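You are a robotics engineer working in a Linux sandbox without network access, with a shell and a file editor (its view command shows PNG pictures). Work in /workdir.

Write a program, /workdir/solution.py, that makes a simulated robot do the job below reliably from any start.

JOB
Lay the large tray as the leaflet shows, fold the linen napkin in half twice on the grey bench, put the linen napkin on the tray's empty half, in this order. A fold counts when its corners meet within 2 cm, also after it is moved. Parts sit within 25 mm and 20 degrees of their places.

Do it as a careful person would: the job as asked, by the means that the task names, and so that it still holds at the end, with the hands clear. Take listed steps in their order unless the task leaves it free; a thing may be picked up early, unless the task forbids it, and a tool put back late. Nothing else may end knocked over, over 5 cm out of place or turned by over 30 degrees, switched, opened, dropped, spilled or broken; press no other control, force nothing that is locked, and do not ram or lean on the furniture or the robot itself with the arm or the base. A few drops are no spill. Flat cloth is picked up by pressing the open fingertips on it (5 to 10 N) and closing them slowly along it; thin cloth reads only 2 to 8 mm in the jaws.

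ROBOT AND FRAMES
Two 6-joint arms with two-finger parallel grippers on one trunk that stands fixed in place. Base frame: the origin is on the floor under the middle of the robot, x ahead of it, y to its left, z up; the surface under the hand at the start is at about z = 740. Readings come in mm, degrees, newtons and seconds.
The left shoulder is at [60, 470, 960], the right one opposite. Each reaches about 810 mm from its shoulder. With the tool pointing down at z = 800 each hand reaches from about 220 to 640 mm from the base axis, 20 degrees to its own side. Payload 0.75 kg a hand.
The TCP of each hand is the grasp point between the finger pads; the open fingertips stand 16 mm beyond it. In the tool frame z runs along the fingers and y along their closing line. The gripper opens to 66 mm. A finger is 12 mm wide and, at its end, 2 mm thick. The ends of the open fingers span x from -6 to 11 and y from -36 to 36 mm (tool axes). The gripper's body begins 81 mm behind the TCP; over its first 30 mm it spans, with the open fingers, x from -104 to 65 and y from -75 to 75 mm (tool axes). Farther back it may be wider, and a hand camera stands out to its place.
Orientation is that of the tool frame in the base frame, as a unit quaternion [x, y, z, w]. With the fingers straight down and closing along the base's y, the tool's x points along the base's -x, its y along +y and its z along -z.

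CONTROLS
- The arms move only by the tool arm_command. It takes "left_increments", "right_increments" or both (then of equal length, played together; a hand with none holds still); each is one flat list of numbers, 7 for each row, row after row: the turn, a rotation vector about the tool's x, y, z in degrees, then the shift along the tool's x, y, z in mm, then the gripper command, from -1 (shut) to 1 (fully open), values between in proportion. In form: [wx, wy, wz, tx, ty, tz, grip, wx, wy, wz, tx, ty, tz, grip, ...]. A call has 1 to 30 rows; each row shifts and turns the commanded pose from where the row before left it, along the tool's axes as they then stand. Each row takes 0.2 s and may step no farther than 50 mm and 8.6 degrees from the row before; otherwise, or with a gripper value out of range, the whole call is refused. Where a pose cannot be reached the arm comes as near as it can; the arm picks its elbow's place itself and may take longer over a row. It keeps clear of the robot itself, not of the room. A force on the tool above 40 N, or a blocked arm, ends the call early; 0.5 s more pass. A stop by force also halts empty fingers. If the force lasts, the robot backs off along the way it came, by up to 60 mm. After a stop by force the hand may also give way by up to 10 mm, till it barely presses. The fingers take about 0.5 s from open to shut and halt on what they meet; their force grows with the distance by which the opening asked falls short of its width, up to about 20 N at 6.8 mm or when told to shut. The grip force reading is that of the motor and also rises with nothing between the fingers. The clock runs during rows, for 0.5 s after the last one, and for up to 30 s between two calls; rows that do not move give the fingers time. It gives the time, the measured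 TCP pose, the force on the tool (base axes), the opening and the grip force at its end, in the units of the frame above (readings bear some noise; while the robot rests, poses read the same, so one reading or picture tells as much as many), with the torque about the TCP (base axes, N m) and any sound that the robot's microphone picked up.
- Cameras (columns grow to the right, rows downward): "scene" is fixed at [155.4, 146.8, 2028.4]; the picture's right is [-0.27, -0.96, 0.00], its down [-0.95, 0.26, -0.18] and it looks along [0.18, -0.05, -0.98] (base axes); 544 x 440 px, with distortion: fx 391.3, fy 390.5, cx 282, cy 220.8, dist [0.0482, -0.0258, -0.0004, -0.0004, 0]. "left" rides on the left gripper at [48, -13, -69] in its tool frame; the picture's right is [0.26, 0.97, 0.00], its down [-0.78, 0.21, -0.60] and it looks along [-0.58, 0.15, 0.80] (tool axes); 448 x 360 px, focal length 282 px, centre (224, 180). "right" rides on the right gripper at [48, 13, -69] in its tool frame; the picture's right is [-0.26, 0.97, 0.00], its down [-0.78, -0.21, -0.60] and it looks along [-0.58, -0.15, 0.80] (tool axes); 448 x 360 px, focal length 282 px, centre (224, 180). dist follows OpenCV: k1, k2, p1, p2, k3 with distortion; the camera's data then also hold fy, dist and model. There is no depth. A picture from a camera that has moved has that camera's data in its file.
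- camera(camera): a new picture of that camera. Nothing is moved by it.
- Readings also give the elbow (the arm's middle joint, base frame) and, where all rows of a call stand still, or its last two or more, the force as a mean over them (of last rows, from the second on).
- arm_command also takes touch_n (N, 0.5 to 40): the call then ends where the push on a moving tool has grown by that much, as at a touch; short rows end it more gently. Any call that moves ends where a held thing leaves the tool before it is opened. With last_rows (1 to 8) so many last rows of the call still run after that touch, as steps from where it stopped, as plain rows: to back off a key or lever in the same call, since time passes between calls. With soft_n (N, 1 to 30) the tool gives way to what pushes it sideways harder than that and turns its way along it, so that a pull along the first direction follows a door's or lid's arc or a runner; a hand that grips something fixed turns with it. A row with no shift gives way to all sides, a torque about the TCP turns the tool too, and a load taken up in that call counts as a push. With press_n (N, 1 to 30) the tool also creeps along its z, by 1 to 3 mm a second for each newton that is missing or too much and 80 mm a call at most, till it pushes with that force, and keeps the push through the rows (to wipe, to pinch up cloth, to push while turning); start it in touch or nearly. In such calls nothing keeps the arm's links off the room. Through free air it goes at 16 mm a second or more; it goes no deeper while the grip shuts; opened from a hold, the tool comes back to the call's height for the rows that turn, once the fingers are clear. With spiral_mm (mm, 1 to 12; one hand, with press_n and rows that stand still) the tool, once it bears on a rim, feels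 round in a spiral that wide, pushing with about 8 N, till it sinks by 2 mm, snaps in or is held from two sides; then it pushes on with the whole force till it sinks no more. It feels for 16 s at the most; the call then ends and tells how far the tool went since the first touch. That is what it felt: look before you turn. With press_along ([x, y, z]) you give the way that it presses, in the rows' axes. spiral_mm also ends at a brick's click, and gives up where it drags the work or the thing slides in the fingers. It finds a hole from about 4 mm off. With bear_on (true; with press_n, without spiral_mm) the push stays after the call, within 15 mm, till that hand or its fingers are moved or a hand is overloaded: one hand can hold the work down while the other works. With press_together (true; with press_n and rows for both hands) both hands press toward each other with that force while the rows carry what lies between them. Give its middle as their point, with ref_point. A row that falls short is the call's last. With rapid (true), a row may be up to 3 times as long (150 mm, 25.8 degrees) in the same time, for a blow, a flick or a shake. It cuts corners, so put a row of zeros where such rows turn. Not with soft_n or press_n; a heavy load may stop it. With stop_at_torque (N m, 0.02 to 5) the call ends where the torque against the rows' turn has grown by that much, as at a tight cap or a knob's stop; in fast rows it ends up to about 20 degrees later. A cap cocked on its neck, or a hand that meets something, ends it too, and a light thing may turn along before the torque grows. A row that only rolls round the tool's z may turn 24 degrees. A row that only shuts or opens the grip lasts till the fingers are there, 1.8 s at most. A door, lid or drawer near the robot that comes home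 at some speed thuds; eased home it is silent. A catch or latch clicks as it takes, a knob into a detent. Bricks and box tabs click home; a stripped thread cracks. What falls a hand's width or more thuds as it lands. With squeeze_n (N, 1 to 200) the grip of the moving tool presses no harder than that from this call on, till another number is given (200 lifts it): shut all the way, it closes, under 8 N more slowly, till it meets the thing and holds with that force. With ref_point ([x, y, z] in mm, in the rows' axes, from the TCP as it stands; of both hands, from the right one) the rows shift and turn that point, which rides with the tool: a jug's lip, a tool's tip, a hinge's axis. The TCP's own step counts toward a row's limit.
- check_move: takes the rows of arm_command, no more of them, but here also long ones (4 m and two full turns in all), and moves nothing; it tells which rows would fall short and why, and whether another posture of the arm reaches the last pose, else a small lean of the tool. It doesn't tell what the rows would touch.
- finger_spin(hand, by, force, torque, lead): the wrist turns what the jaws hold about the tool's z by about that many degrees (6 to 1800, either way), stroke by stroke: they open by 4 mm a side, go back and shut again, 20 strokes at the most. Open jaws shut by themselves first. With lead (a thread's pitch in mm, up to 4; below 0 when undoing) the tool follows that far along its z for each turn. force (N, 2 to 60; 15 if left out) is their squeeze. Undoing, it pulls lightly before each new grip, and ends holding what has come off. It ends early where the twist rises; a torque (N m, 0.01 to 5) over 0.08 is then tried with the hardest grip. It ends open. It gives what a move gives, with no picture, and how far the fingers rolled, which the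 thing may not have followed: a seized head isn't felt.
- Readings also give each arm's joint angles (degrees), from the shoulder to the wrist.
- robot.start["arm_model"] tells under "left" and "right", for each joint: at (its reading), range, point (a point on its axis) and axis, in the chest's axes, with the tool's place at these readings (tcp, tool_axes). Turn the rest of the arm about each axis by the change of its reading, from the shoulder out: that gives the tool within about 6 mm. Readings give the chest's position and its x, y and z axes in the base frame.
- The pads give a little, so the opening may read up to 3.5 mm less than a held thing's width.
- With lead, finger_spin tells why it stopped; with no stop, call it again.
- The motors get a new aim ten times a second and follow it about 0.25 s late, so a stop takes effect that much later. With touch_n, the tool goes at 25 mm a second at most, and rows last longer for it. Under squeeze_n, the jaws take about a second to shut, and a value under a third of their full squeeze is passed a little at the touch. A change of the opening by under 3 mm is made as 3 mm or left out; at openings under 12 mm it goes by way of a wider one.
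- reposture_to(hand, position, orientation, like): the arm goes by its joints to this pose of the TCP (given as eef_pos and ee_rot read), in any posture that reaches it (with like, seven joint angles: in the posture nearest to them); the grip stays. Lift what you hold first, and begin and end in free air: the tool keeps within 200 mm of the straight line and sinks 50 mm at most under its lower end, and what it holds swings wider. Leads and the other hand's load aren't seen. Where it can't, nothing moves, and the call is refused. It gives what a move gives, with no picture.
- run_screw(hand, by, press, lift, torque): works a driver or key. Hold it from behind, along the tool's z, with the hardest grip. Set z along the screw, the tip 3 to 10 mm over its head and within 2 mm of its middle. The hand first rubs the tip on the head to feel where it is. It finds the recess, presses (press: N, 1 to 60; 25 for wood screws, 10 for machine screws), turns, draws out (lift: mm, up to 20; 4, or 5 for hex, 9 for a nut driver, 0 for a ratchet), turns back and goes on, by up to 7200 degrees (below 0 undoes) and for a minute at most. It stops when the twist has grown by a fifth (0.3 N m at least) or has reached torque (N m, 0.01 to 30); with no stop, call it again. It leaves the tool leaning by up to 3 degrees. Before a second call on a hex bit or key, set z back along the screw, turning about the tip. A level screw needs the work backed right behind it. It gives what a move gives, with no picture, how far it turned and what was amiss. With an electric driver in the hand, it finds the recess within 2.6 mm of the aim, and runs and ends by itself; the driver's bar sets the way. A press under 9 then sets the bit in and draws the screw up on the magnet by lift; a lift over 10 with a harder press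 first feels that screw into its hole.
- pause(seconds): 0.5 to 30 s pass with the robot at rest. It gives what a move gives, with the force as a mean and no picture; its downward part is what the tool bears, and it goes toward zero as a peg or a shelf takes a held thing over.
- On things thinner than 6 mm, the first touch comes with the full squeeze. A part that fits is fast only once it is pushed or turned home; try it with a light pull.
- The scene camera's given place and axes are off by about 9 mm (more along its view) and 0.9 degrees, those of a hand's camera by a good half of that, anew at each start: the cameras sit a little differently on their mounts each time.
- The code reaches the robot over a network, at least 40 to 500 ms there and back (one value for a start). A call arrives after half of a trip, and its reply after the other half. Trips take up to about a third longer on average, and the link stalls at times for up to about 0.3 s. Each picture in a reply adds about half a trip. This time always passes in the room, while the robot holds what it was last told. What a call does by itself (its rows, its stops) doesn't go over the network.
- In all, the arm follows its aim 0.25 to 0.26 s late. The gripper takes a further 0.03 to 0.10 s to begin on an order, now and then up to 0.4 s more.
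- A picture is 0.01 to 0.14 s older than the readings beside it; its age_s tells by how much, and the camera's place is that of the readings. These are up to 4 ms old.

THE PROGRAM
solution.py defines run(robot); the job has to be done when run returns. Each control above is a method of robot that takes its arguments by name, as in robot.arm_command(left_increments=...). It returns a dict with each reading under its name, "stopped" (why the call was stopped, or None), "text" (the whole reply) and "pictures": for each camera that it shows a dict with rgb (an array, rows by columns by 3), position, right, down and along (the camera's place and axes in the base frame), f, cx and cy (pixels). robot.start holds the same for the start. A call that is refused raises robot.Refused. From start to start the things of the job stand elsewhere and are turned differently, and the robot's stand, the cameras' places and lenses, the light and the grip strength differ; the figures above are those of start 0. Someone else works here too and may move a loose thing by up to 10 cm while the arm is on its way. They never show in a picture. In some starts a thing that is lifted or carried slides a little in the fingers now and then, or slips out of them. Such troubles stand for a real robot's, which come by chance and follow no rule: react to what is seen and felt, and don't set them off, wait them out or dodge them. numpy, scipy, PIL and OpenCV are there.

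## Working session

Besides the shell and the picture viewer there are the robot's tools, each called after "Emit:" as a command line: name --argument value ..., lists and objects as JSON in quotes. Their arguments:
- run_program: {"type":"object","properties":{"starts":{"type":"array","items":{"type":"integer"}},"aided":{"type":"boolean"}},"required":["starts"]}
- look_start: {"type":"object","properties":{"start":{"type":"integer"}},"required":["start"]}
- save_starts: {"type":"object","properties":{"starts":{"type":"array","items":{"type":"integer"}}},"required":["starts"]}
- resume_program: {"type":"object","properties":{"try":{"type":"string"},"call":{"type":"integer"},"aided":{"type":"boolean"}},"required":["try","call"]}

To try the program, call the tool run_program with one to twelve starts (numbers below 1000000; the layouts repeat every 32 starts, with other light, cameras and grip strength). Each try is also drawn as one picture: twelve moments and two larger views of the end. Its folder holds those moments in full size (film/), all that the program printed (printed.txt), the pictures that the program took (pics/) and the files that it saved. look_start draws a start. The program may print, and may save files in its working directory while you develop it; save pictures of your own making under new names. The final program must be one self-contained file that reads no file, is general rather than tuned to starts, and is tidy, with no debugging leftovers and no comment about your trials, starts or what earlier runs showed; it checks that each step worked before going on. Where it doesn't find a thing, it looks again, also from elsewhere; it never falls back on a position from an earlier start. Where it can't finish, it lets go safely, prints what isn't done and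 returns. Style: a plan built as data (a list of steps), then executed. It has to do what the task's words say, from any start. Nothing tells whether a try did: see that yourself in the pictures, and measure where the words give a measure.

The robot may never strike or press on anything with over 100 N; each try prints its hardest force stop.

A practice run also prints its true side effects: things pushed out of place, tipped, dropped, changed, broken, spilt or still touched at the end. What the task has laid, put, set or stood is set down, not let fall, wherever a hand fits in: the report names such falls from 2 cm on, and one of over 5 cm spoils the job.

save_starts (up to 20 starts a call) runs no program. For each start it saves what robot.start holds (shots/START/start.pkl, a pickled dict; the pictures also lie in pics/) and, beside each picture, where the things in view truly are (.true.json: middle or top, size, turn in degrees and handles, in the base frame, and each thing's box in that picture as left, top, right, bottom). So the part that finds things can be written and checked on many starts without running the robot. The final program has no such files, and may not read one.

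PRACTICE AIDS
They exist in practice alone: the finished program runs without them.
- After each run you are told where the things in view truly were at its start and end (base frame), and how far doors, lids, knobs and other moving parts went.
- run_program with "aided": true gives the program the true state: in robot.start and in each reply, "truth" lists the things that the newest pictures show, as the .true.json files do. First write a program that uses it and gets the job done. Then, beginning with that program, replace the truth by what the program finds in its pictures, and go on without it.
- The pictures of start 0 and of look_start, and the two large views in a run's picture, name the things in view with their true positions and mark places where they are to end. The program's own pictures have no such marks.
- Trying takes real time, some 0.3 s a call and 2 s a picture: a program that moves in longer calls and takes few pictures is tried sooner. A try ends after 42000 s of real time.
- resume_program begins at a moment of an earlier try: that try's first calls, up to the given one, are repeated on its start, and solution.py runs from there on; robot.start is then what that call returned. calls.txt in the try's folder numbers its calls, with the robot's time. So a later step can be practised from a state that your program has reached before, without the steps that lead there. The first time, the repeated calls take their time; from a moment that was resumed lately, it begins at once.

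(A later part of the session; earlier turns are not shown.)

Emit:
run_program --starts '[2024,2025,2026,2027,2028,2029,2030,2031,2032,2033,2034,2035]'

```text
start 2024: the program ran to its end; ended at 518 s after 212 calls; force stops 0; side effects: none; picture: runs/107_start2024/film.png
truly, at the start (base frame, mm): green saucer middle [335.0, 175.0, 751.0], turned 176.0 degrees; green cup middle [521.0, 274.0, 771.0], turned 164.0 degrees; sugar sachet middle [624.0, -261.0, 781.0], turned -106.0 degrees; linen napkin middle [450.0, -50.0, 740.0], its own corners [[305.0, 85.0, 740.0], [315.0, -195.0, 740.0], [595.0, -185.0, 740.0], [585.0, 95.0, 740.0]], 100% lying open; grey bench top [610.0, -150.0, 740.0], turned -90.0 degrees; tray's empty half top [440.0, -332.0, 748.0], turned -90.0 degrees; large wooden tray middle [440.0, -415.0, 748.0], turned -90.0 degrees; sugar holder middle [624.0, -261.0, 752.0], turned -106.0 degrees
truly, at the end (base frame, mm): green saucer middle [475.0, -499.0, 759.0], turned 176.0 degrees; green cup middle [457.0, -498.0, 786.0], turned -173.0 degrees; sugar sachet middle [357.0, -501.0, 750.0], turned 0.0 degrees; linen napkin middle [437.0, -331.0, 752.0], its own corners [[383.0, -266.0, 748.0], [386.0, -266.0, 755.0], [385.0, -272.0, 750.0], [377.0, -276.0, 753.0]], 18% lying open; grey bench top [610.0, -150.0, 740.0], turned -90.0 degrees; tray's empty half top [440.0, -332.0, 748.0], turned -90.0 degrees; large wooden tray middle [440.0, -415.0, 748.0], turned -90.0 degrees

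start 2025: the program ran to its end; ended at 524 s after 207 calls; force stops 0; side effects: none; picture: runs/107_start2025/film.png
truly, at the start (base frame, mm): green saucer middle [356.0, 323.0, 751.0], turned -86.0 degrees; green cup middle [665.0, 180.0, 771.0], turned -74.0 degrees; sugar sachet middle [629.0, -223.0, 781.0], turned -75.0 degrees; linen napkin middle [442.0, 42.0, 740.0], its own corners [[290.0, 168.0, 740.0], [316.0, -110.0, 740.0], [594.0, -84.0, 740.0], [568.0, 194.0, 740.0]], 100% lying open; grey bench top [610.0, -50.0, 740.0], turned -90.0 degrees; tray's empty half top [440.0, -232.0, 748.0], turned -90.0 degrees; brass finial middle [400.0, -1040.0, 775.0], turned -90.0 degrees; brass finial middle [450.0, -1040.0, 775.0], turned -90.0 degrees; dark post middle [400.0, -1090.0, 830.0], turned -90.0 degrees; dark post middle [450.0, -1090.0, 830.0], turned -90.0 degrees; dark post middle [500.0, -1090.0, 830.0], turned -90.0 degrees
truly, at the end (base frame, mm): green saucer middle [479.0, -398.0, 759.0], turned -87.0 degrees; green cup middle [465.0, -400.0, 786.0], turned 176.0 degrees; sugar sachet middle [362.0, -403.0, 750.0], turned -180.0 degrees; linen napkin middle [446.0, -227.0, 753.0], its own corners [[423.0, -141.0, 748.0], [426.0, -142.0, 751.0], [424.0, -137.0, 752.0], [415.0, -149.0, 750.0]], 19% lying open; grey bench top [610.0, -50.0, 740.0], turned -90.0 degrees; tray's empty half top [440.0, -232.0, 748.0], turned -90.0 degrees; large wooden tray middle [440.0, -315.0, 748.0], turned -90.0 degrees

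start 2026: the program ran to its end; ended at 471 s after 198 calls; force stops 0; side effects: none; picture: runs/107_start2026/film.png
truly, at the start (base frame, mm): green saucer middle [368.0, 233.0, 751.0], turned -86.0 degrees; green cup middle [552.0, 271.0, 771.0], turned 130.0 degrees; sugar sachet middle [582.0, -230.0, 781.0], turned -88.0 degrees; linen napkin middle [381.0, -53.0, 740.0], its own corners [[248.0, 94.0, 740.0], [234.0, -186.0, 740.0], [514.0, -199.0, 740.0], [528.0, 80.0, 740.0]], 100% lying open; grey bench top [560.0, -150.0, 740.0], turned -90.0 degrees; tray's empty half top [390.0, -332.0, 748.0], turned -90.0 degrees; large wooden tray middle [390.0, -415.0, 748.0], turned -90.0 degrees; sugar holder middle [582.0, -230.0, 752.0], turned -88.0 degrees
truly, at the end (base frame, mm): green saucer middle [429.0, -493.0, 759.0], turned -85.0 degrees; green cup middle [411.0, -489.0, 786.0], turned -180.0 degrees; sugar sachet middle [312.0, -500.0, 750.0], turned 180.0 degrees; linen napkin middle [393.0, -332.0, 752.0], its own corners [[338.0, -261.0, 749.0], [344.0, -258.0, 752.0], [341.0, -260.0, 751.0], [342.0, -263.0, 750.0]], 18% lying open; grey bench top [560.0, -150.0, 740.0], turned -90.0 degrees; large wooden tray middle [390.0, -415.0, 748.0], turned -90.0 degrees

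start 2027: the program ran to its end; ended at 572 s after 231 calls; force stops 0; side effects: none; picture: runs/107_start2027/film.png
truly, at the start (base frame, mm): green saucer middle [400.0, 396.0, 751.0], turned -84.0 degrees; green cup middle [582.0, 274.0, 771.0], turned -81.0 degrees; sugar sachet middle [566.0, -218.0, 781.0], turned -94.0 degrees; linen napkin middle [386.0, 16.0, 740.0], its own corners [[239.0, 148.0, 740.0], [254.0, -131.0, 740.0], [533.0, -116.0, 740.0], [518.0, 163.0, 740.0]], 100% lying open; grey bench top [560.0, -100.0, 740.0], turned -90.0 degrees; tray's empty half top [390.0, -282.0, 748.0], turned -90.0 degrees; large wooden tray middle [390.0, -365.0, 748.0], turned -90.0 degrees; sugar holder middle [566.0, -218.0, 752.0], turned -94.0 degrees; leaflet middle [733.0, -239.0, 873.0], turned -95.0 degrees
truly, at the end (base frame, mm): green saucer middle [428.0, -453.0, 759.0], turned -84.0 degrees; green cup middle [419.0, -452.0, 787.0], turned -177.0 degrees; sugar sachet middle [311.0, -450.0, 750.0], turned 0.0 degrees; linen napkin middle [391.0, -284.0, 753.0], its own corners [[346.0, -213.0, 748.0], [342.0, -213.0, 750.0], [343.0, -209.0, 749.0], [348.0, -217.0, 749.0]], 19% lying open; grey bench top [560.0, -100.0, 740.0], turned -90.0 degrees; tray's empty half top [390.0, -282.0, 748.0], turned -90.0 degrees; large wooden tray middle [390.0, -365.0, 748.0], turned -90.0 degrees

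start 2028: the program ran to its end; ended at 495 s after 216 calls; force stops 0; side effects: none; picture: runs/107_start2028/film.png
truly, at the start (base frame, mm): green saucer middle [342.0, 178.0, 751.0], turned -6.0 degrees; green cup middle [560.0, 204.0, 771.0], turned -85.0 degrees; sugar sachet middle [632.0, -337.0, 781.0], turned -81.0 degrees; linen napkin middle [489.0, -82.0, 740.0], its own corners [[326.0, 31.0, 740.0], [376.0, -245.0, 740.0], [652.0, -195.0, 740.0], [602.0, 81.0, 740.0]], 100% lying open; grey bench top [610.0, -200.0, 740.0], turned -90.0 degrees; tray's empty half top [440.0, -382.0, 748.0], turned -90.0 degrees
truly, at the end (base frame, mm): green saucer middle [479.0, -543.0, 759.0], turned -4.0 degrees; green cup middle [467.0, -543.0, 786.0], turned 180.0 degrees; sugar sachet middle [359.0, -550.0, 750.0], turned -180.0 degrees; linen napkin middle [442.0, -379.0, 752.0], its own corners [[398.0, -308.0, 749.0], [397.0, -312.0, 756.0], [395.0, -310.0, 755.0], [400.0, -311.0, 752.0]], 17% lying open; grey bench top [610.0, -200.0, 740.0], turned -90.0 degrees; tray's empty half top [440.0, -382.0, 748.0], turned -90.0 degrees; large wooden tray middle [440.0, -465.0, 748.0], turned -90.0 degrees

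start 2029: the program ran to its end; ended at 535 s after 202 calls; force stops 0; side effects: none; picture: runs/107_start2029/film.png
truly, at the start (base frame, mm): green saucer middle [348.0, 207.0, 751.0], turned -160.0 degrees; green cup middle [559.0, 192.0, 771.0], turned -155.0 degrees; sugar sachet middle [652.0, -294.0, 781.0], turned -103.0 degrees; linen napkin middle [466.0, -80.0, 740.0], its own corners [[317.0, 50.0, 740.0], [336.0, -229.0, 740.0], [615.0, -210.0, 740.0], [596.0, 69.0, 740.0]], 100% lying open; grey bench top [610.0, -200.0, 740.0], turned -90.0 degrees; tray's empty half top [440.0, -382.0, 748.0], turned -90.0 degrees; large wooden tray middle [440.0, -465.0, 748.0], turned -90.0 degrees; sugar holder middle [652.0, -294.0, 752.0], turned -103.0 degrees
truly, at the end (base frame, mm): green saucer middle [482.0, -545.0, 759.0], turned -155.0 degrees; green cup middle [470.0, -543.0, 787.0], turned -177.0 degrees; sugar sachet middle [361.0, -554.0, 750.0], turned -180.0 degrees; linen napkin middle [438.0, -382.0, 751.0], its own corners [[386.0, -308.0, 748.0], [387.0, -310.0, 751.0], [390.0, -307.0, 750.0], [386.0, -319.0, 749.0]], 18% lying open; grey bench top [610.0, -200.0, 740.0], turned -90.0 degrees; tray's empty half top [440.0, -382.0, 748.0], turned -90.0 degrees; large wooden tray middle [440.0, -465.0, 748.0], turned -90.0 degrees

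start 2030: the program ran to its end; ended at 541 s after 227 calls; force stops 0; side effects: none; picture: runs/107_start2030/film.png
truly, at the start (base frame, mm): green saucer middle [417.0, 218.0, 751.0], turned -5.0 degrees; green cup middle [601.0, 197.0, 771.0], turned 30.0 degrees; sugar sachet middle [579.0, -360.0, 781.0], turned -71.0 degrees; linen napkin middle [375.0, -53.0, 740.0], its own corners [[245.0, 97.0, 740.0], [225.0, -183.0, 740.0], [505.0, -203.0, 740.0], [525.0, 77.0, 740.0]], 100% lying open; grey bench top [560.0, -150.0, 740.0], turned -90.0 degrees; tray's empty half top [390.0, -332.0, 748.0], turned -90.0 degrees; large wooden tray middle [390.0, -415.0, 748.0], turned -90.0 degrees; sugar holder middle [579.0, -360.0, 752.0], turned -71.0 degrees
truly, at the end (base frame, mm): green saucer middle [428.0, -502.0, 759.0], turned -6.0 degrees; green cup middle [409.0, -507.0, 786.0], turned -172.0 degrees; sugar sachet middle [310.0, -503.0, 750.0], turned 0.0 degrees; linen napkin middle [389.0, -335.0, 752.0], its own corners [[333.0, -266.0, 754.0], [342.0, -261.0, 754.0], [341.0, -259.0, 753.0], [330.0, -280.0, 754.0]], 18% lying open; grey bench top [560.0, -150.0, 740.0], turned -90.0 degrees; tray's empty half top [390.0, -332.0, 748.0], turned -90.0 degrees; large wooden tray middle [390.0, -415.0, 748.0], turned -90.0 degrees

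start 2031: the program ran to its end; ended at 523 s after 203 calls; force stops 0; side effects: none; picture: runs/107_start2031/film.png
truly, at the start (base frame, mm): green saucer middle [417.0, 281.0, 751.0], turned 174.0 degrees; green cup middle [701.0, 188.0, 771.0], turned 86.0 degrees; sugar sachet middle [622.0, -116.0, 781.0], turned -87.0 degrees; linen napkin middle [450.0, 50.0, 740.0], its own corners [[305.0, 185.0, 740.0], [315.0, -95.0, 740.0], [595.0, -85.0, 740.0], [585.0, 195.0, 740.0]], 100% lying open; grey bench top [610.0, -50.0, 740.0], turned -90.0 degrees; tray's empty half top [440.0, -232.0, 748.0], turned -90.0 degrees; brass finial middle [450.0, -1040.0, 775.0], turned -90.0 degrees; sugar holder middle [622.0, -116.0, 752.0], turned -87.0 degrees
truly, at the end (base frame, mm): green saucer middle [475.0, -397.0, 759.0], turned 173.0 degrees; green cup middle [460.0, -396.0, 786.0], turned -170.0 degrees; sugar sachet middle [359.0, -397.0, 750.0], turned -1.0 degrees; linen napkin middle [443.0, -230.0, 751.0], its own corners [[382.0, -161.0, 748.0], [382.0, -169.0, 750.0], [375.0, -172.0, 750.0], [383.0, -168.0, 749.0]], 19% lying open; grey bench top [610.0, -50.0, 740.0], turned -90.0 degrees; tray's empty half top [440.0, -232.0, 748.0], turned -90.0 degrees; large wooden tray middle [440.0, -315.0, 748.0], turned -90.0 degrees

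start 2032: the program ran to its end; ended at 528 s after 236 calls; force stops 0; side effects: none; picture: runs/107_start2032/film.png
truly, at the start (base frame, mm): green saucer middle [395.0, 283.0, 751.0], turned -4.0 degrees; green cup middle [560.0, 353.0, 771.0], turned -97.0 degrees; sugar sachet middle [574.0, -117.0, 781.0], turned -82.0 degrees; linen napkin middle [400.0, 50.0, 740.0], its own corners [[255.0, 185.0, 740.0], [265.0, -95.0, 740.0], [545.0, -85.0, 740.0], [535.0, 195.0, 740.0]], 100% lying open; grey bench top [560.0, -50.0, 740.0], turned -90.0 degrees; tray's empty half top [390.0, -232.0, 748.0], turned -90.0 degrees; brass finial middle [400.0, -1040.0, 775.0], turned -90.0 degrees; brass finial middle [450.0, -1040.0, 775.0], turned -90.0 degrees; sugar holder middle [574.0, -117.0, 752.0], turned -82.0 degrees
truly, at the end (base frame, mm): green saucer middle [426.0, -401.0, 759.0], turned -5.0 degrees; green cup middle [407.0, -402.0, 786.0], turned 180.0 degrees; sugar sachet middle [310.0, -399.0, 750.0], turned -1.0 degrees; linen napkin middle [387.0, -234.0, 752.0], its own corners [[351.0, -156.0, 748.0], [367.0, -155.0, 749.0], [359.0, -151.0, 748.0], [351.0, -162.0, 749.0]], 18% lying open; grey bench top [560.0, -50.0, 740.0], turned -90.0 degrees; tray's empty half top [390.0, -232.0, 748.0], turned -90.0 degrees; large wooden tray middle [390.0, -315.0, 748.0], turned -90.0 degrees

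start 2033: the program ran to its end; ended at 555 s after 243 calls; force stops 0; side effects: none; picture: runs/107_start2033/film.png
truly, at the start (base frame, mm): green saucer middle [387.0, 304.0, 751.0], turned -111.0 degrees; green cup middle [610.0, 305.0, 771.0], turned -8.0 degrees; sugar sachet middle [619.0, -268.0, 781.0], turned -100.0 degrees; linen napkin middle [432.0, -13.0, 740.0], its own corners [[284.0, 119.0, 740.0], [300.0, -161.0, 740.0], [580.0, -145.0, 740.0], [564.0, 135.0, 740.0]], 100% lying open; grey bench top [610.0, -100.0, 740.0], turned -90.0 degrees; tray's empty half top [440.0, -282.0, 748.0], turned -90.0 degrees; large wooden tray middle [440.0, -365.0, 748.0], turned -90.0 degrees; sugar holder middle [619.0, -268.0, 752.0], turned -100.0 degrees
truly, at the end (base frame, mm): green saucer middle [475.0, -454.0, 759.0], turned -107.0 degrees; green cup middle [457.0, -453.0, 786.0], turned 169.0 degrees; sugar sachet middle [360.0, -448.0, 750.0], turned 180.0 degrees; linen napkin middle [445.0, -290.0, 753.0], its own corners [[397.0, -220.0, 748.0], [410.0, -220.0, 752.0], [395.0, -213.0, 753.0], [404.0, -220.0, 749.0]], 16% lying open; grey bench top [610.0, -100.0, 740.0], turned -90.0 degrees; tray's empty half top [440.0, -282.0, 748.0], turned -90.0 degrees; large wooden tray middle [440.0, -365.0, 748.0], turned -90.0 degrees

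start 2034: the program ran to its end; ended at 501 s after 206 calls; force stops 0; side effects: none; picture: runs/107_start2034/film.png
truly, at the start (base frame, mm): green saucer middle [442.0, 325.0, 751.0], turned 33.0 degrees; green cup middle [641.0, 392.0, 771.0], turned -73.0 degrees; sugar sachet middle [687.0, -157.0, 781.0], turned -75.0 degrees; linen napkin middle [531.0, 58.0, 740.0], its own corners [[379.0, 185.0, 740.0], [404.0, -94.0, 740.0], [683.0, -69.0, 740.0], [658.0, 210.0, 740.0]], 100% lying open; grey bench top [660.0, -50.0, 740.0], turned -90.0 degrees; tray's empty half top [490.0, -232.0, 748.0], turned -90.0 degrees
truly, at the end (base frame, mm): green saucer middle [525.0, -395.0, 759.0], turned 35.0 degrees; green cup middle [512.0, -394.0, 786.0], turned -177.0 degrees; sugar sachet middle [410.0, -401.0, 750.0], turned -180.0 degrees; linen napkin middle [491.0, -238.0, 751.0], its own corners [[444.0, -169.0, 748.0], [456.0, -156.0, 750.0], [446.0, -158.0, 749.0], [444.0, -169.0, 749.0]], 17% lying open; grey bench top [660.0, -50.0, 740.0], turned -90.0 degrees; tray's empty half top [490.0, -232.0, 748.0], turned -90.0 degrees

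start 2035: the program ran to its end; ended at 590 s after 253 calls; force stops 0; side effects: none; picture: runs/107_start2035/film.png
truly, at the start (base frame, mm): green saucer middle [356.0, 232.0, 751.0], turned 173.0 degrees; green cup middle [553.0, 218.0, 771.0], turned -134.0 degrees; sugar sachet middle [640.0, -296.0, 781.0], turned -87.0 degrees; linen napkin middle [419.0, -49.0, 740.0], its own corners [[280.0, 92.0, 740.0], [278.0, -188.0, 740.0], [558.0, -190.0, 740.0], [560.0, 90.0, 740.0]], 100% lying open; grey bench top [610.0, -150.0, 740.0], turned -90.0 degrees; tray's empty half top [440.0, -332.0, 748.0], turned -90.0 degrees; microwave timer dial middle [600.0, 827.0, 1007.0], turned to 0.0 degrees (shut 0.0, open 300.0); large wooden tray middle [440.0, -415.0, 748.0], turned -90.0 degrees; sugar holder middle [640.0, -296.0, 752.0], turned -87.0 degrees
truly, at the end (base frame, mm): green saucer middle [476.0, -498.0, 759.0], turned 173.0 degrees; green cup middle [467.0, -498.0, 787.0], turned 174.0 degrees; sugar sachet middle [359.0, -505.0, 750.0], turned -179.0 degrees; linen napkin middle [445.0, -329.0, 752.0], its own corners [[392.0, -262.0, 748.0], [397.0, -266.0, 754.0], [401.0, -260.0, 751.0], [394.0, -267.0, 751.0]], 16% lying open; grey bench top [610.0, -150.0, 740.0], turned -90.0 degrees; tray's empty half top [440.0, -332.0, 748.0], turned -90.0 degrees; large wooden tray middle [440.0, -415.0, 748.0], turned -90.0 degrees
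truly, parts that move: microwave timer dial turns from 0 (shut) to 300 (open) degrees: 0 at the start, 0 to 0 on the way, 0 at the end
```

```bash
cd /workdir && cmp solution.py final_107.py && echo same && cat > judge107.py <<'E'
import numpy as np, itertools
# start: half top, saucer, cup, cup turn, sachet, sachet turn, napkin middle, corners
D={
2024:((440,-332),(475,-499),(457,-498),-173,(357,-501),0,(437,-331),[[383,-266,748],[386,-266,755],[385,-272,750],[377,-276,753]]),
2025:((440,-232),(479,-398),(465,-400),176,(362,-403),-180,(446,-227),[[423,-141,748],[426,-142,751],[424,-137,752],[415,-149,750]]),
2026:((390,-332),(429,-493),(411,-489),-180,(312,-500),180,(393,-332),[[338,-261,749],[344,-258,752],[341,-260,751],[342,-263,750]]),
2027:((390,-282),(428,-453),(419,-452),-177,(311,-450),0,(391,-284),[[346,-213,748],[342,-213,750],[343,-209,749],[348,-217,749]]),
2028:((440,-382),(479,-543),(467,-543),180,(359,-550),-180,(442,-379),[[398,-308,749],[397,-312,756],[395,-310,755],[400,-311,752]]),
2029:((440,-382),(482,-545),(470,-543),-177,(361,-554),-180,(438,-382),[[386,-308,748],[387,-310,751],[390,-307,750],[386,-319,749]]),
2030:((390,-332),(428,-502),(409,-507),-172,(310,-503),0,(389,-335),[[333,-266,754],[342,-261,754],[341,-259,753],[330,-280,754]]),
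2031:((440,-232),(475,-397),(460,-396),-170,(359,-397),-1,(443,-230),[[382,-161,748],[382,-169,750],[375,-172,750],[383,-168,749]]),
2032:((390,-232),(426,-401),(407,-402),180,(310,-399),-1,(387,-234),[[351,-156,748],[367,-155,749],[359,-151,748],[351,-162,749]]),
2033:((440,-282),(475,-454),(457,-453),169,(360,-448),180,(445,-290),[[397,-220,748],[410,-220,752],[395,-213,753],[404,-220,749]]),
2034:((490,-232),(525,-395),(512,-394),-177,(410,-401),-180,(491,-238),[[444,-169,748],[456,-156,750],[446,-158,749],[444,-169,749]]),
2035:((440,-332),(476,-498),(467,-498),174,(359,-505),-179,(445,-329),[[392,-262,748],[397,-266,754],[401,-260,751],[394,-267,751]]),
}
def judge(D):
  n=np.linalg.norm
  for k,(h,s,c,ct,g,gt,m,co) in D.items():
    h=np.array(h,float); co=np.array(co,float); t=np.radians(ct)
    sp=max(n(a-b) for a,b in itertools.combinations(co,2))
    e=[n(s-h-(33,-171)),n(np.array(c)-16*np.array([np.cos(t),np.sin(t)])-h-(33,-171)),n(g-h-(-78,-171)),n(m-h)]
    a=[abs(ct%360-180),abs((gt+90)%180-90)]
    print(k,'corners %.1f'%sp,'saucer/cup/sachet/napkin off',np.round(e),'turns',a,'OK' if sp<=20 and max(e)<=25 and max(a)<=20 else 'FAIL')
if __name__=='__main__': judge(D)
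E
python3 judge107.py; cat runs/107_start20*/printed.txt
```

```text
same
2024 corners 13.6 saucer/cup/sachet/napkin off [4. 7. 5. 3.] turns [7, 0] OK
2025 corners 15.1 saucer/cup/sachet/napkin off [8. 8. 0. 8.] turns [4, 0] OK
2026 corners 7.3 saucer/cup/sachet/napkin off [12. 15.  3.  3.] turns [0, 0] OK
2027 corners 9.4 saucer/cup/sachet/napkin off [ 5. 12.  3.  2.] turns [3, 0] OK
2028 corners 8.1 saucer/cup/sachet/napkin off [12. 14.  4.  4.] turns [0, 0] OK
2029 corners 12.7 saucer/cup/sachet/napkin off [12. 17.  1.  2.] turns [3, 0] OK
2030 corners 23.7 saucer/cup/sachet/napkin off [5. 3. 2. 3.] turns [8, 0] FAIL
2031 corners 13.2 saucer/cup/sachet/napkin off [ 6. 10.  7.  4.] turns [10, 1] OK
2032 corners 17.5 saucer/cup/sachet/napkin off [4. 1. 4. 4.] turns [0, 1] OK
2033 corners 16.6 saucer/cup/sachet/napkin off [2. 3. 5. 9.] turns [11, 0] OK
2034 corners 17.8 saucer/cup/sachet/napkin off [ 8. 11.  3.  6.] turns [3, 0] OK
2035 corners 9.9 saucer/cup/sachet/napkin off [ 6. 10.  4.  6.] turns [6, 1] OK
```

View /workdir/runs/107_start2030/film.png

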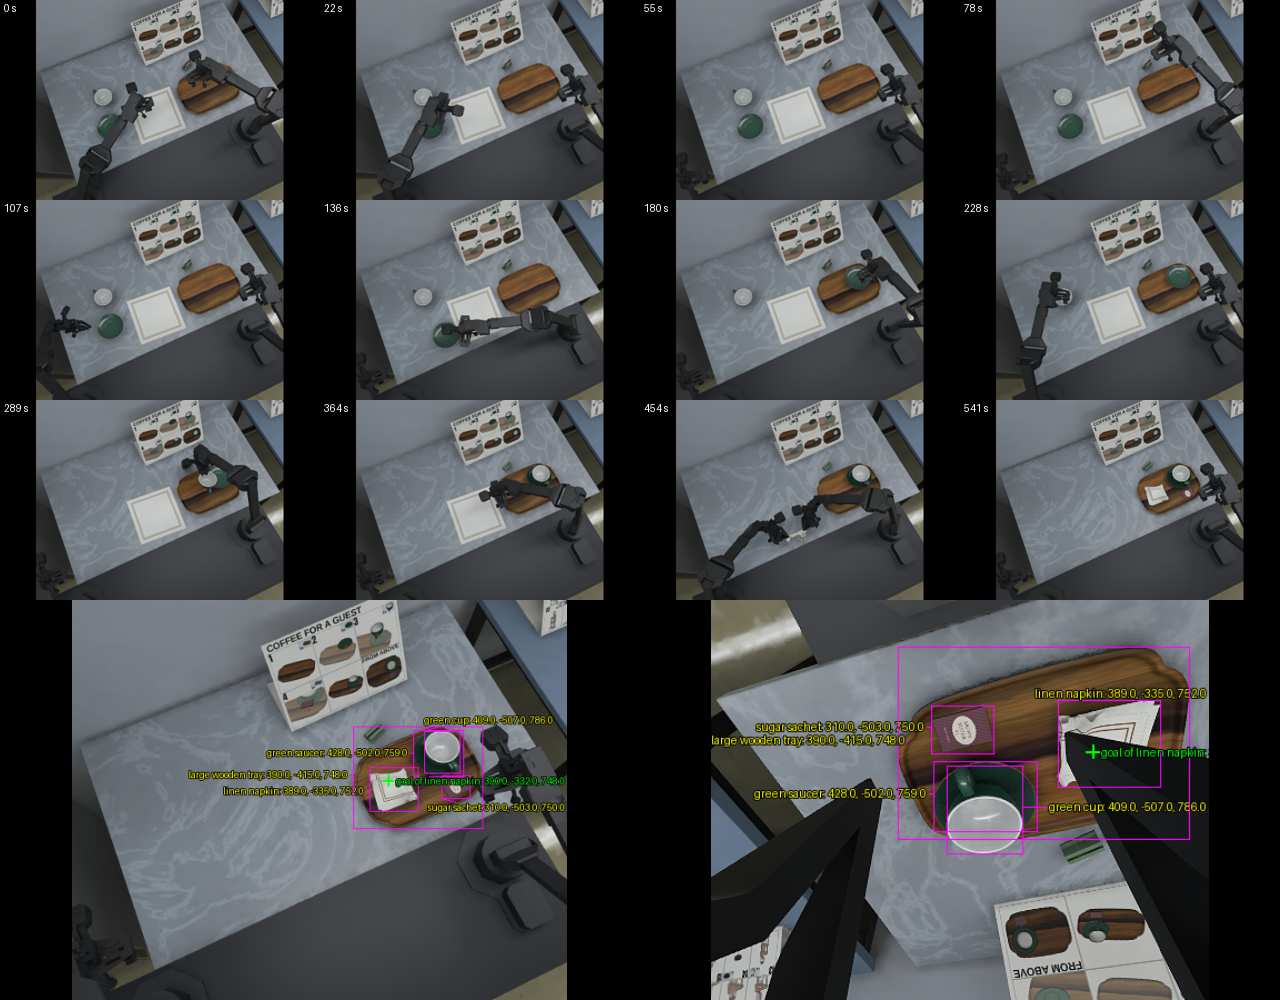

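```bash
cd /workdir && head -5 runs/107_start2030/calls.txt | cut -c1-200; for d in runs/107_start20*; do echo "== $d $(wc -c < $d/printed.txt)"; grep -i -E "left the tool|thud|blocked|force on|refus|out of reach" $d/calls.txt | cut -c1-200 | head -5; done; ls runs/107_start2030/pics/*.png | tail -16; grep -n -i -E "# |note\(|snap\(|truth|pickle|open\(|VARIANT|TAG|start [0-9]" solution.py | cut -c1-150
```

```text
1 4.7 s arm_command
2 4.8 s camera
3 6.6 s camera
4 10.4 s arm_command
5 10.6 s camera
== runs/107_start2024 0
== runs/107_start2025 0
== runs/107_start2026 0
== runs/107_start2027 0
== runs/107_start2028 0
== runs/107_start2029 0
== runs/107_start2030 0
== runs/107_start2031 0
== runs/107_start2032 0
== runs/107_start2033 0
== runs/107_start2034 0
== runs/107_start2035 0
runs/107_start2030/pics/183_right.png
runs/107_start2030/pics/187_left.png
runs/107_start2030/pics/188_right.png
runs/107_start2030/pics/208_right.png
runs/107_start2030/pics/210_right.png
runs/107_start2030/pics/214_left.png
runs/107_start2030/pics/215_right.png
runs/107_start2030/pics/234_right.png
runs/107_start2030/pics/238_left.png
runs/107_start2030/pics/241_right.png
runs/107_start2030/pics/243_right.png
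runs/107_start2030/pics/245_right.png
runs/107_start2030/pics/258_right.png
runs/107_start2030/pics/260_right.png
runs/107_start2030/pics/263_right.png
runs/107_start2030/pics/265_right.png
19:TIP = 16.0  # from the grasp point to the fingertips
20:FRICTION = np.array([0.15, 0.9, 0.42, 0.15, 0.2, 0.12])  # degrees by which each joint trails its aim
21:STIFFNESS = np.array([2.5, 3.4, 4.8, 2.0, 3.0, 2.0])  # N m for each degree
22:ENOUGH = 9.0  # the ease beyond which a pose gets no better
29:# Geometry
194:# The robot
378:# Reading pictures
496:# The things: how they look, what room they take and where they can be held
504:def stages(*poses):
519:    rounding, hollow = 0.0, False  # its corners' radius, and whether fingers may reach into it
520:    symmetry, free_turn = 180, 0  # the turn after which it looks the same, and the turn that does not matter
521:    least, slop = 0.4, 2.5  # the score at which it counts as seen, and how far its edges may be off
522:    distance, pitches = 280, (0, -15, 15)  # from where a hand looks at it
523:    last_look = 0  # the stage of a hold from which the hand sees it for the last time
524:    dock, touch = 0, 24  # how far from the front it comes to its place, and the force that ends its way down
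525:    pace = 22  # how far it is carried in each row
596:    pace = 7  # slowly, since its far edge would plough into the napkin if it sagged in the fingers
606:        return stages((tips + out * 50 + Z * 55, axes), (tips + out * 17 + Z * (11 if laid else 3), axes), (tips, axes),
643:        return stages((tips - steep[..., 2] * 75, axes), (tips - steep[..., 2] * 32, axes), (tips, axes),
692:        return stages(*((tips + shift, axes) for shift in (-fingers * 75, -fingers * 30, 0, Z * lift))), liking
699:    scatter = 60  # how far from the open corner a layer's tip may lie
804:# Finding things
917:# Calibration and survey
1027:# Laying the tray
1176:# Handling cloth
1302:        self.ridge = grips[0][0] / 2  # the cloth between the fingers
1303:        self.drop = NAPKIN_SIDE / 2 - self.ridge - 5  # the cloth that hangs under them
1304:        self.trail = NAPKIN_SIDE / 4 - self.ridge  # from them back to the middle of the laid napkin
1328:        """For each pitch of the later stages, the ease of the pinch and its pitch, which differs where it has to."""
1330:        eases = np.where(self.pitches < 8, np.minimum(eases, 0), eases)  # slanted fingers get a better ridge
1359:        strain = 8.0 * (np.abs(leans) > 30)  # the steepest leans are only for what is out of reach without them
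1403:    def within_reach(self, arm, middle, angle, stage, half):
1404:        """A hand's pose at a stage from 0 (pinch) over 1 (top) to 2 (end), leaning as planned or as it can."""
1406:        pitch, lean = np.interp(stage, (0, 1), (first, later)), np.interp(stage, (0, 1, 2), (0, high, low))
1407:        half = half + 0.7 * (min(pitch, 6) - min(first, 6))  # the fingertips' lowest corners change sides
1496:            swung = polar(yaws + sides - 20) * (first - pitches)[..., None] * 0.64  # the held cloth tilts with the hand
1575:# The steps and the plan
```

```bash
cd /workdir && python3 - <<'E'
import cv2,numpy as np,glob
ims=[]
for k in (234,238,241,243,258,260):
    f=glob.glob(f'runs/107_start2030/pics/{k:03d}_*.png')[0]; im=cv2.rotate(cv2.imread(f),cv2.ROTATE_180)
    im=cv2.resize(im,None,fx=1.3,fy=1.3,interpolation=cv2.INTER_CUBIC); cv2.putText(im,f'2030:{k}',(4,16),0,0.6,(0,255,255),1); ims.append(im)
cv2.imwrite('tmp/a.png',np.vstack([np.hstack(ims[:3]),np.hstack(ims[3:])]))
E
for d in runs/107_start20*; do echo -n "${d: -4} "; ls $d/pics/*.png | sed -E 's/.*_(.).*/\1/' | tr -d '\n'; echo; done; ls runs/107_start2030; cat runs/107_start2030/pics/260_right.json | head -c 700
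```

```text
2024 lrssslllllrrrrrssrrrrrrrlllrrrrrrrrlrrrlrrllrrrrrrrr
2025 lrssslllllrrrrrssrrrrllrrrrllrrrrrrrrrlrrrlrrlrrlrrrrrrr
2026 lrssslllllrrrrrssrrrllrrrrllrrrrrrrrrlrrrlrrlrrrrrrr
2027 lrssslllllrrrrrssrrrllrrrrllrrrrrrrrrlrrrlrrllrrrrrrrr
2028 lrssslllllrrrrrssrrrlrlrrrllrrrrrrrrrlrrrlrrlrrrrrrrrrr
2029 lrssslllllrrrrrssrrrlrrrllrrrrrrrrrlrrrlrrlrrrrrrr
2030 lrssslllllrrrrrssrrrrrllllrrrrrrrllrrrrrrrrrlrrrlrrlrrrrrrr
2031 lrssslllllrrrrrssrrrllrrrrllrrrrrrrrrlrrrlrrlrrrrrrr
2032 lrssslllllrrrrrssrrrllrrrrllrrrrrrrrrlrrrlrrllrrrrrrrr
2033 lrssslllllrrrrrssrrrllllrrrrllrrrrrrrrrlrrrlrrlrrrrrrrrrrr
2034 lrssslllllrrrrrssrrrllrrrrllrrrrrrrrllrlrlrrlrrrrrrr
2035 lrssslllllrrrrrssrrrllrrrrllrrrrrrrrrlrrrlrrllrrrrrrrrrr
calls.txt
film
film.png
pics
printed.txt
solution.py
{"position": [297.4, -176.4, 963.7], "right": [0.9397, 0.342, -0.0067], "down": [0.275, -0.744, 0.609], "along": [0.2033, -0.5741, -0.7931], "f": 282.1, "cx": 224.0, "cy": 180.0, "age_s": 0.043}
```

View /workdir/tmp/a.png

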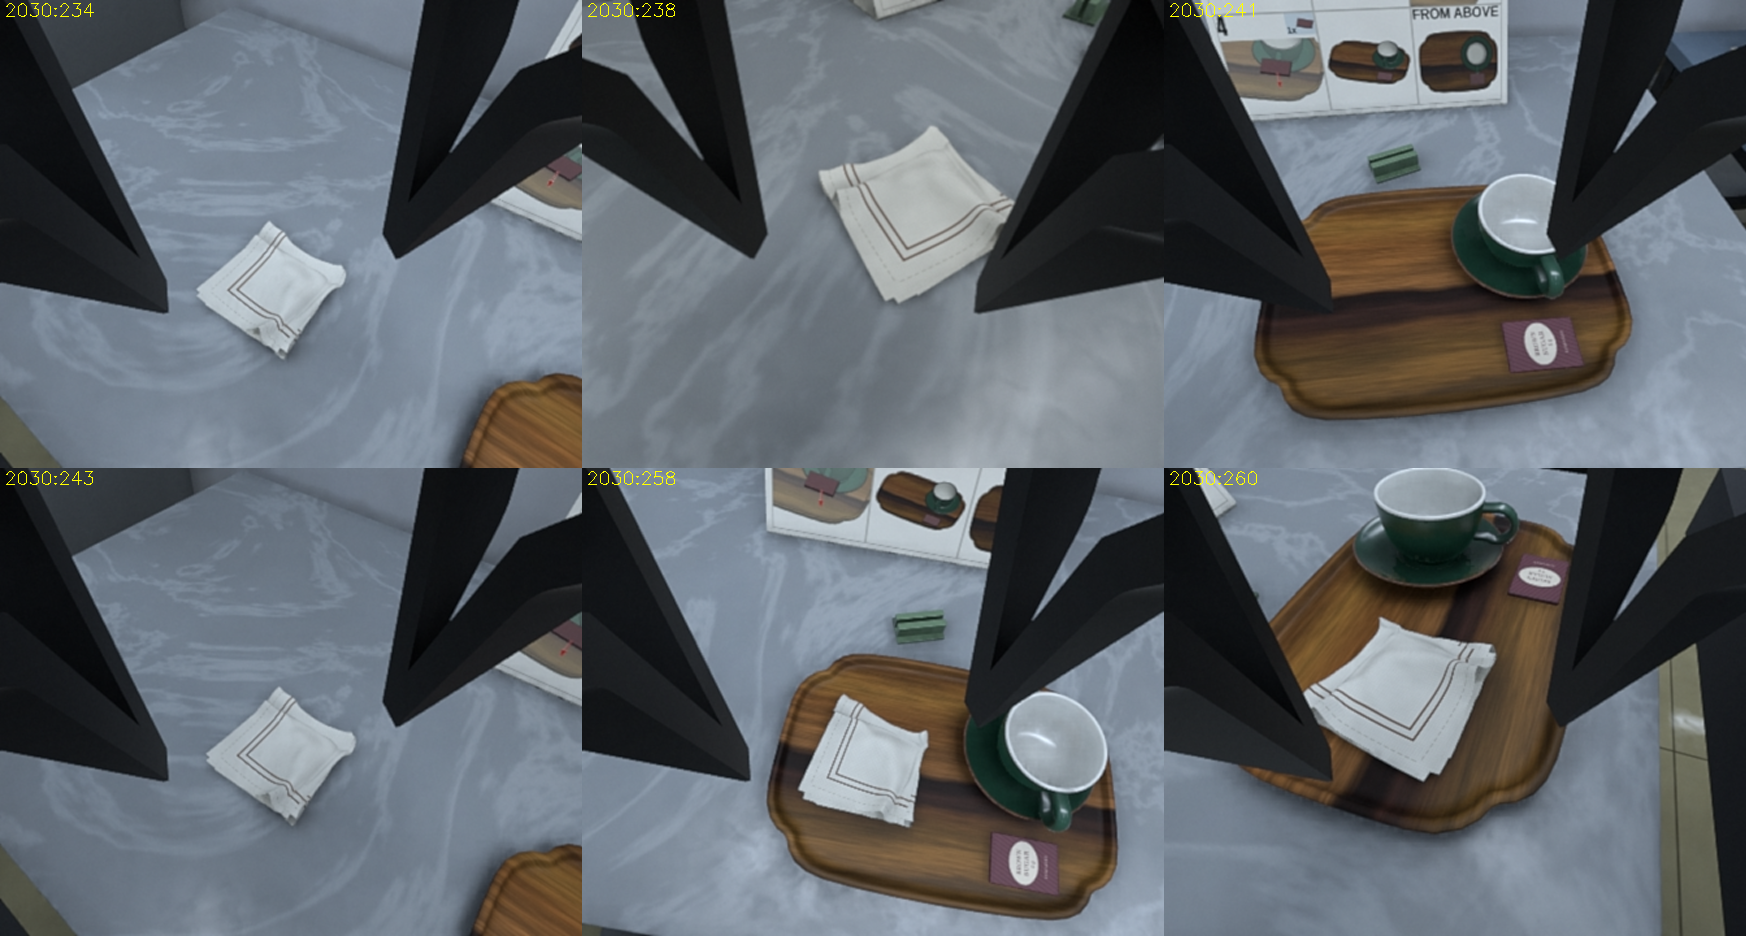

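```bash
cd /workdir && sed -n 1,40p t86.py; python3 - <<'E'
import cv2,numpy as np,glob
ims=[]
for s,a,b in ((2030,19,34),(2033,19,29),(2028,19,26)):
    fs=sorted(glob.glob(f'runs/107_start{s}/pics/*.png'))[a:b]
    for f in fs:
        im=cv2.rotate(cv2.imread(f),cv2.ROTATE_180); im=cv2.resize(im,(240,193),interpolation=cv2.INTER_AREA); cv2.putText(im,f'{s}:'+f.split('/')[-1][:5],(4,14),0,0.5,(0,255,255),1); ims.append(im)
while len(ims)%8: ims.append(ims[0]*0)
cv2.imwrite('tmp/b.png',np.vstack([np.hstack(ims[i:i+8]) for i in range(0,len(ims),8)]))
E
```

```text
# tips() on the views of an unaided try (uncalibrated is good enough for relative measures)
from dv import *
import json
from PIL import Image
def raw(run,s,k):
    f=glob.glob(f'runs/{run}_start{s}/pics/{k:03d}_*.png')[0]; p=json.load(open(f[:-3]+'json')); p['rgb']=np.array(Image.open(f).convert('RGB')); return View(p)
def napkin_in(v,z):
    n=Napkin(); n.folds=2; n.distance=260
    mid=v.onto(vec(224,170),z); best=None
    n.yaw=0; n.centre=mid
    ok=n.see(v,mid,90,lambda p:z); return n,ok
if __name__=='__main__':
  for run,s,k,z in (('069',1027,243,748),('069',1027,250,748),('069',1013,322,748),('069',1013,334,748),('069',26,211,740),('069',26,222,740),('069',26,248,748)):
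    v=raw(run,s,k); n,ok=napkin_in(v,z); t=n.tips(v); print(s,k,ok,round(n.yaw),None if t is None else round(gap(*t),1))
```

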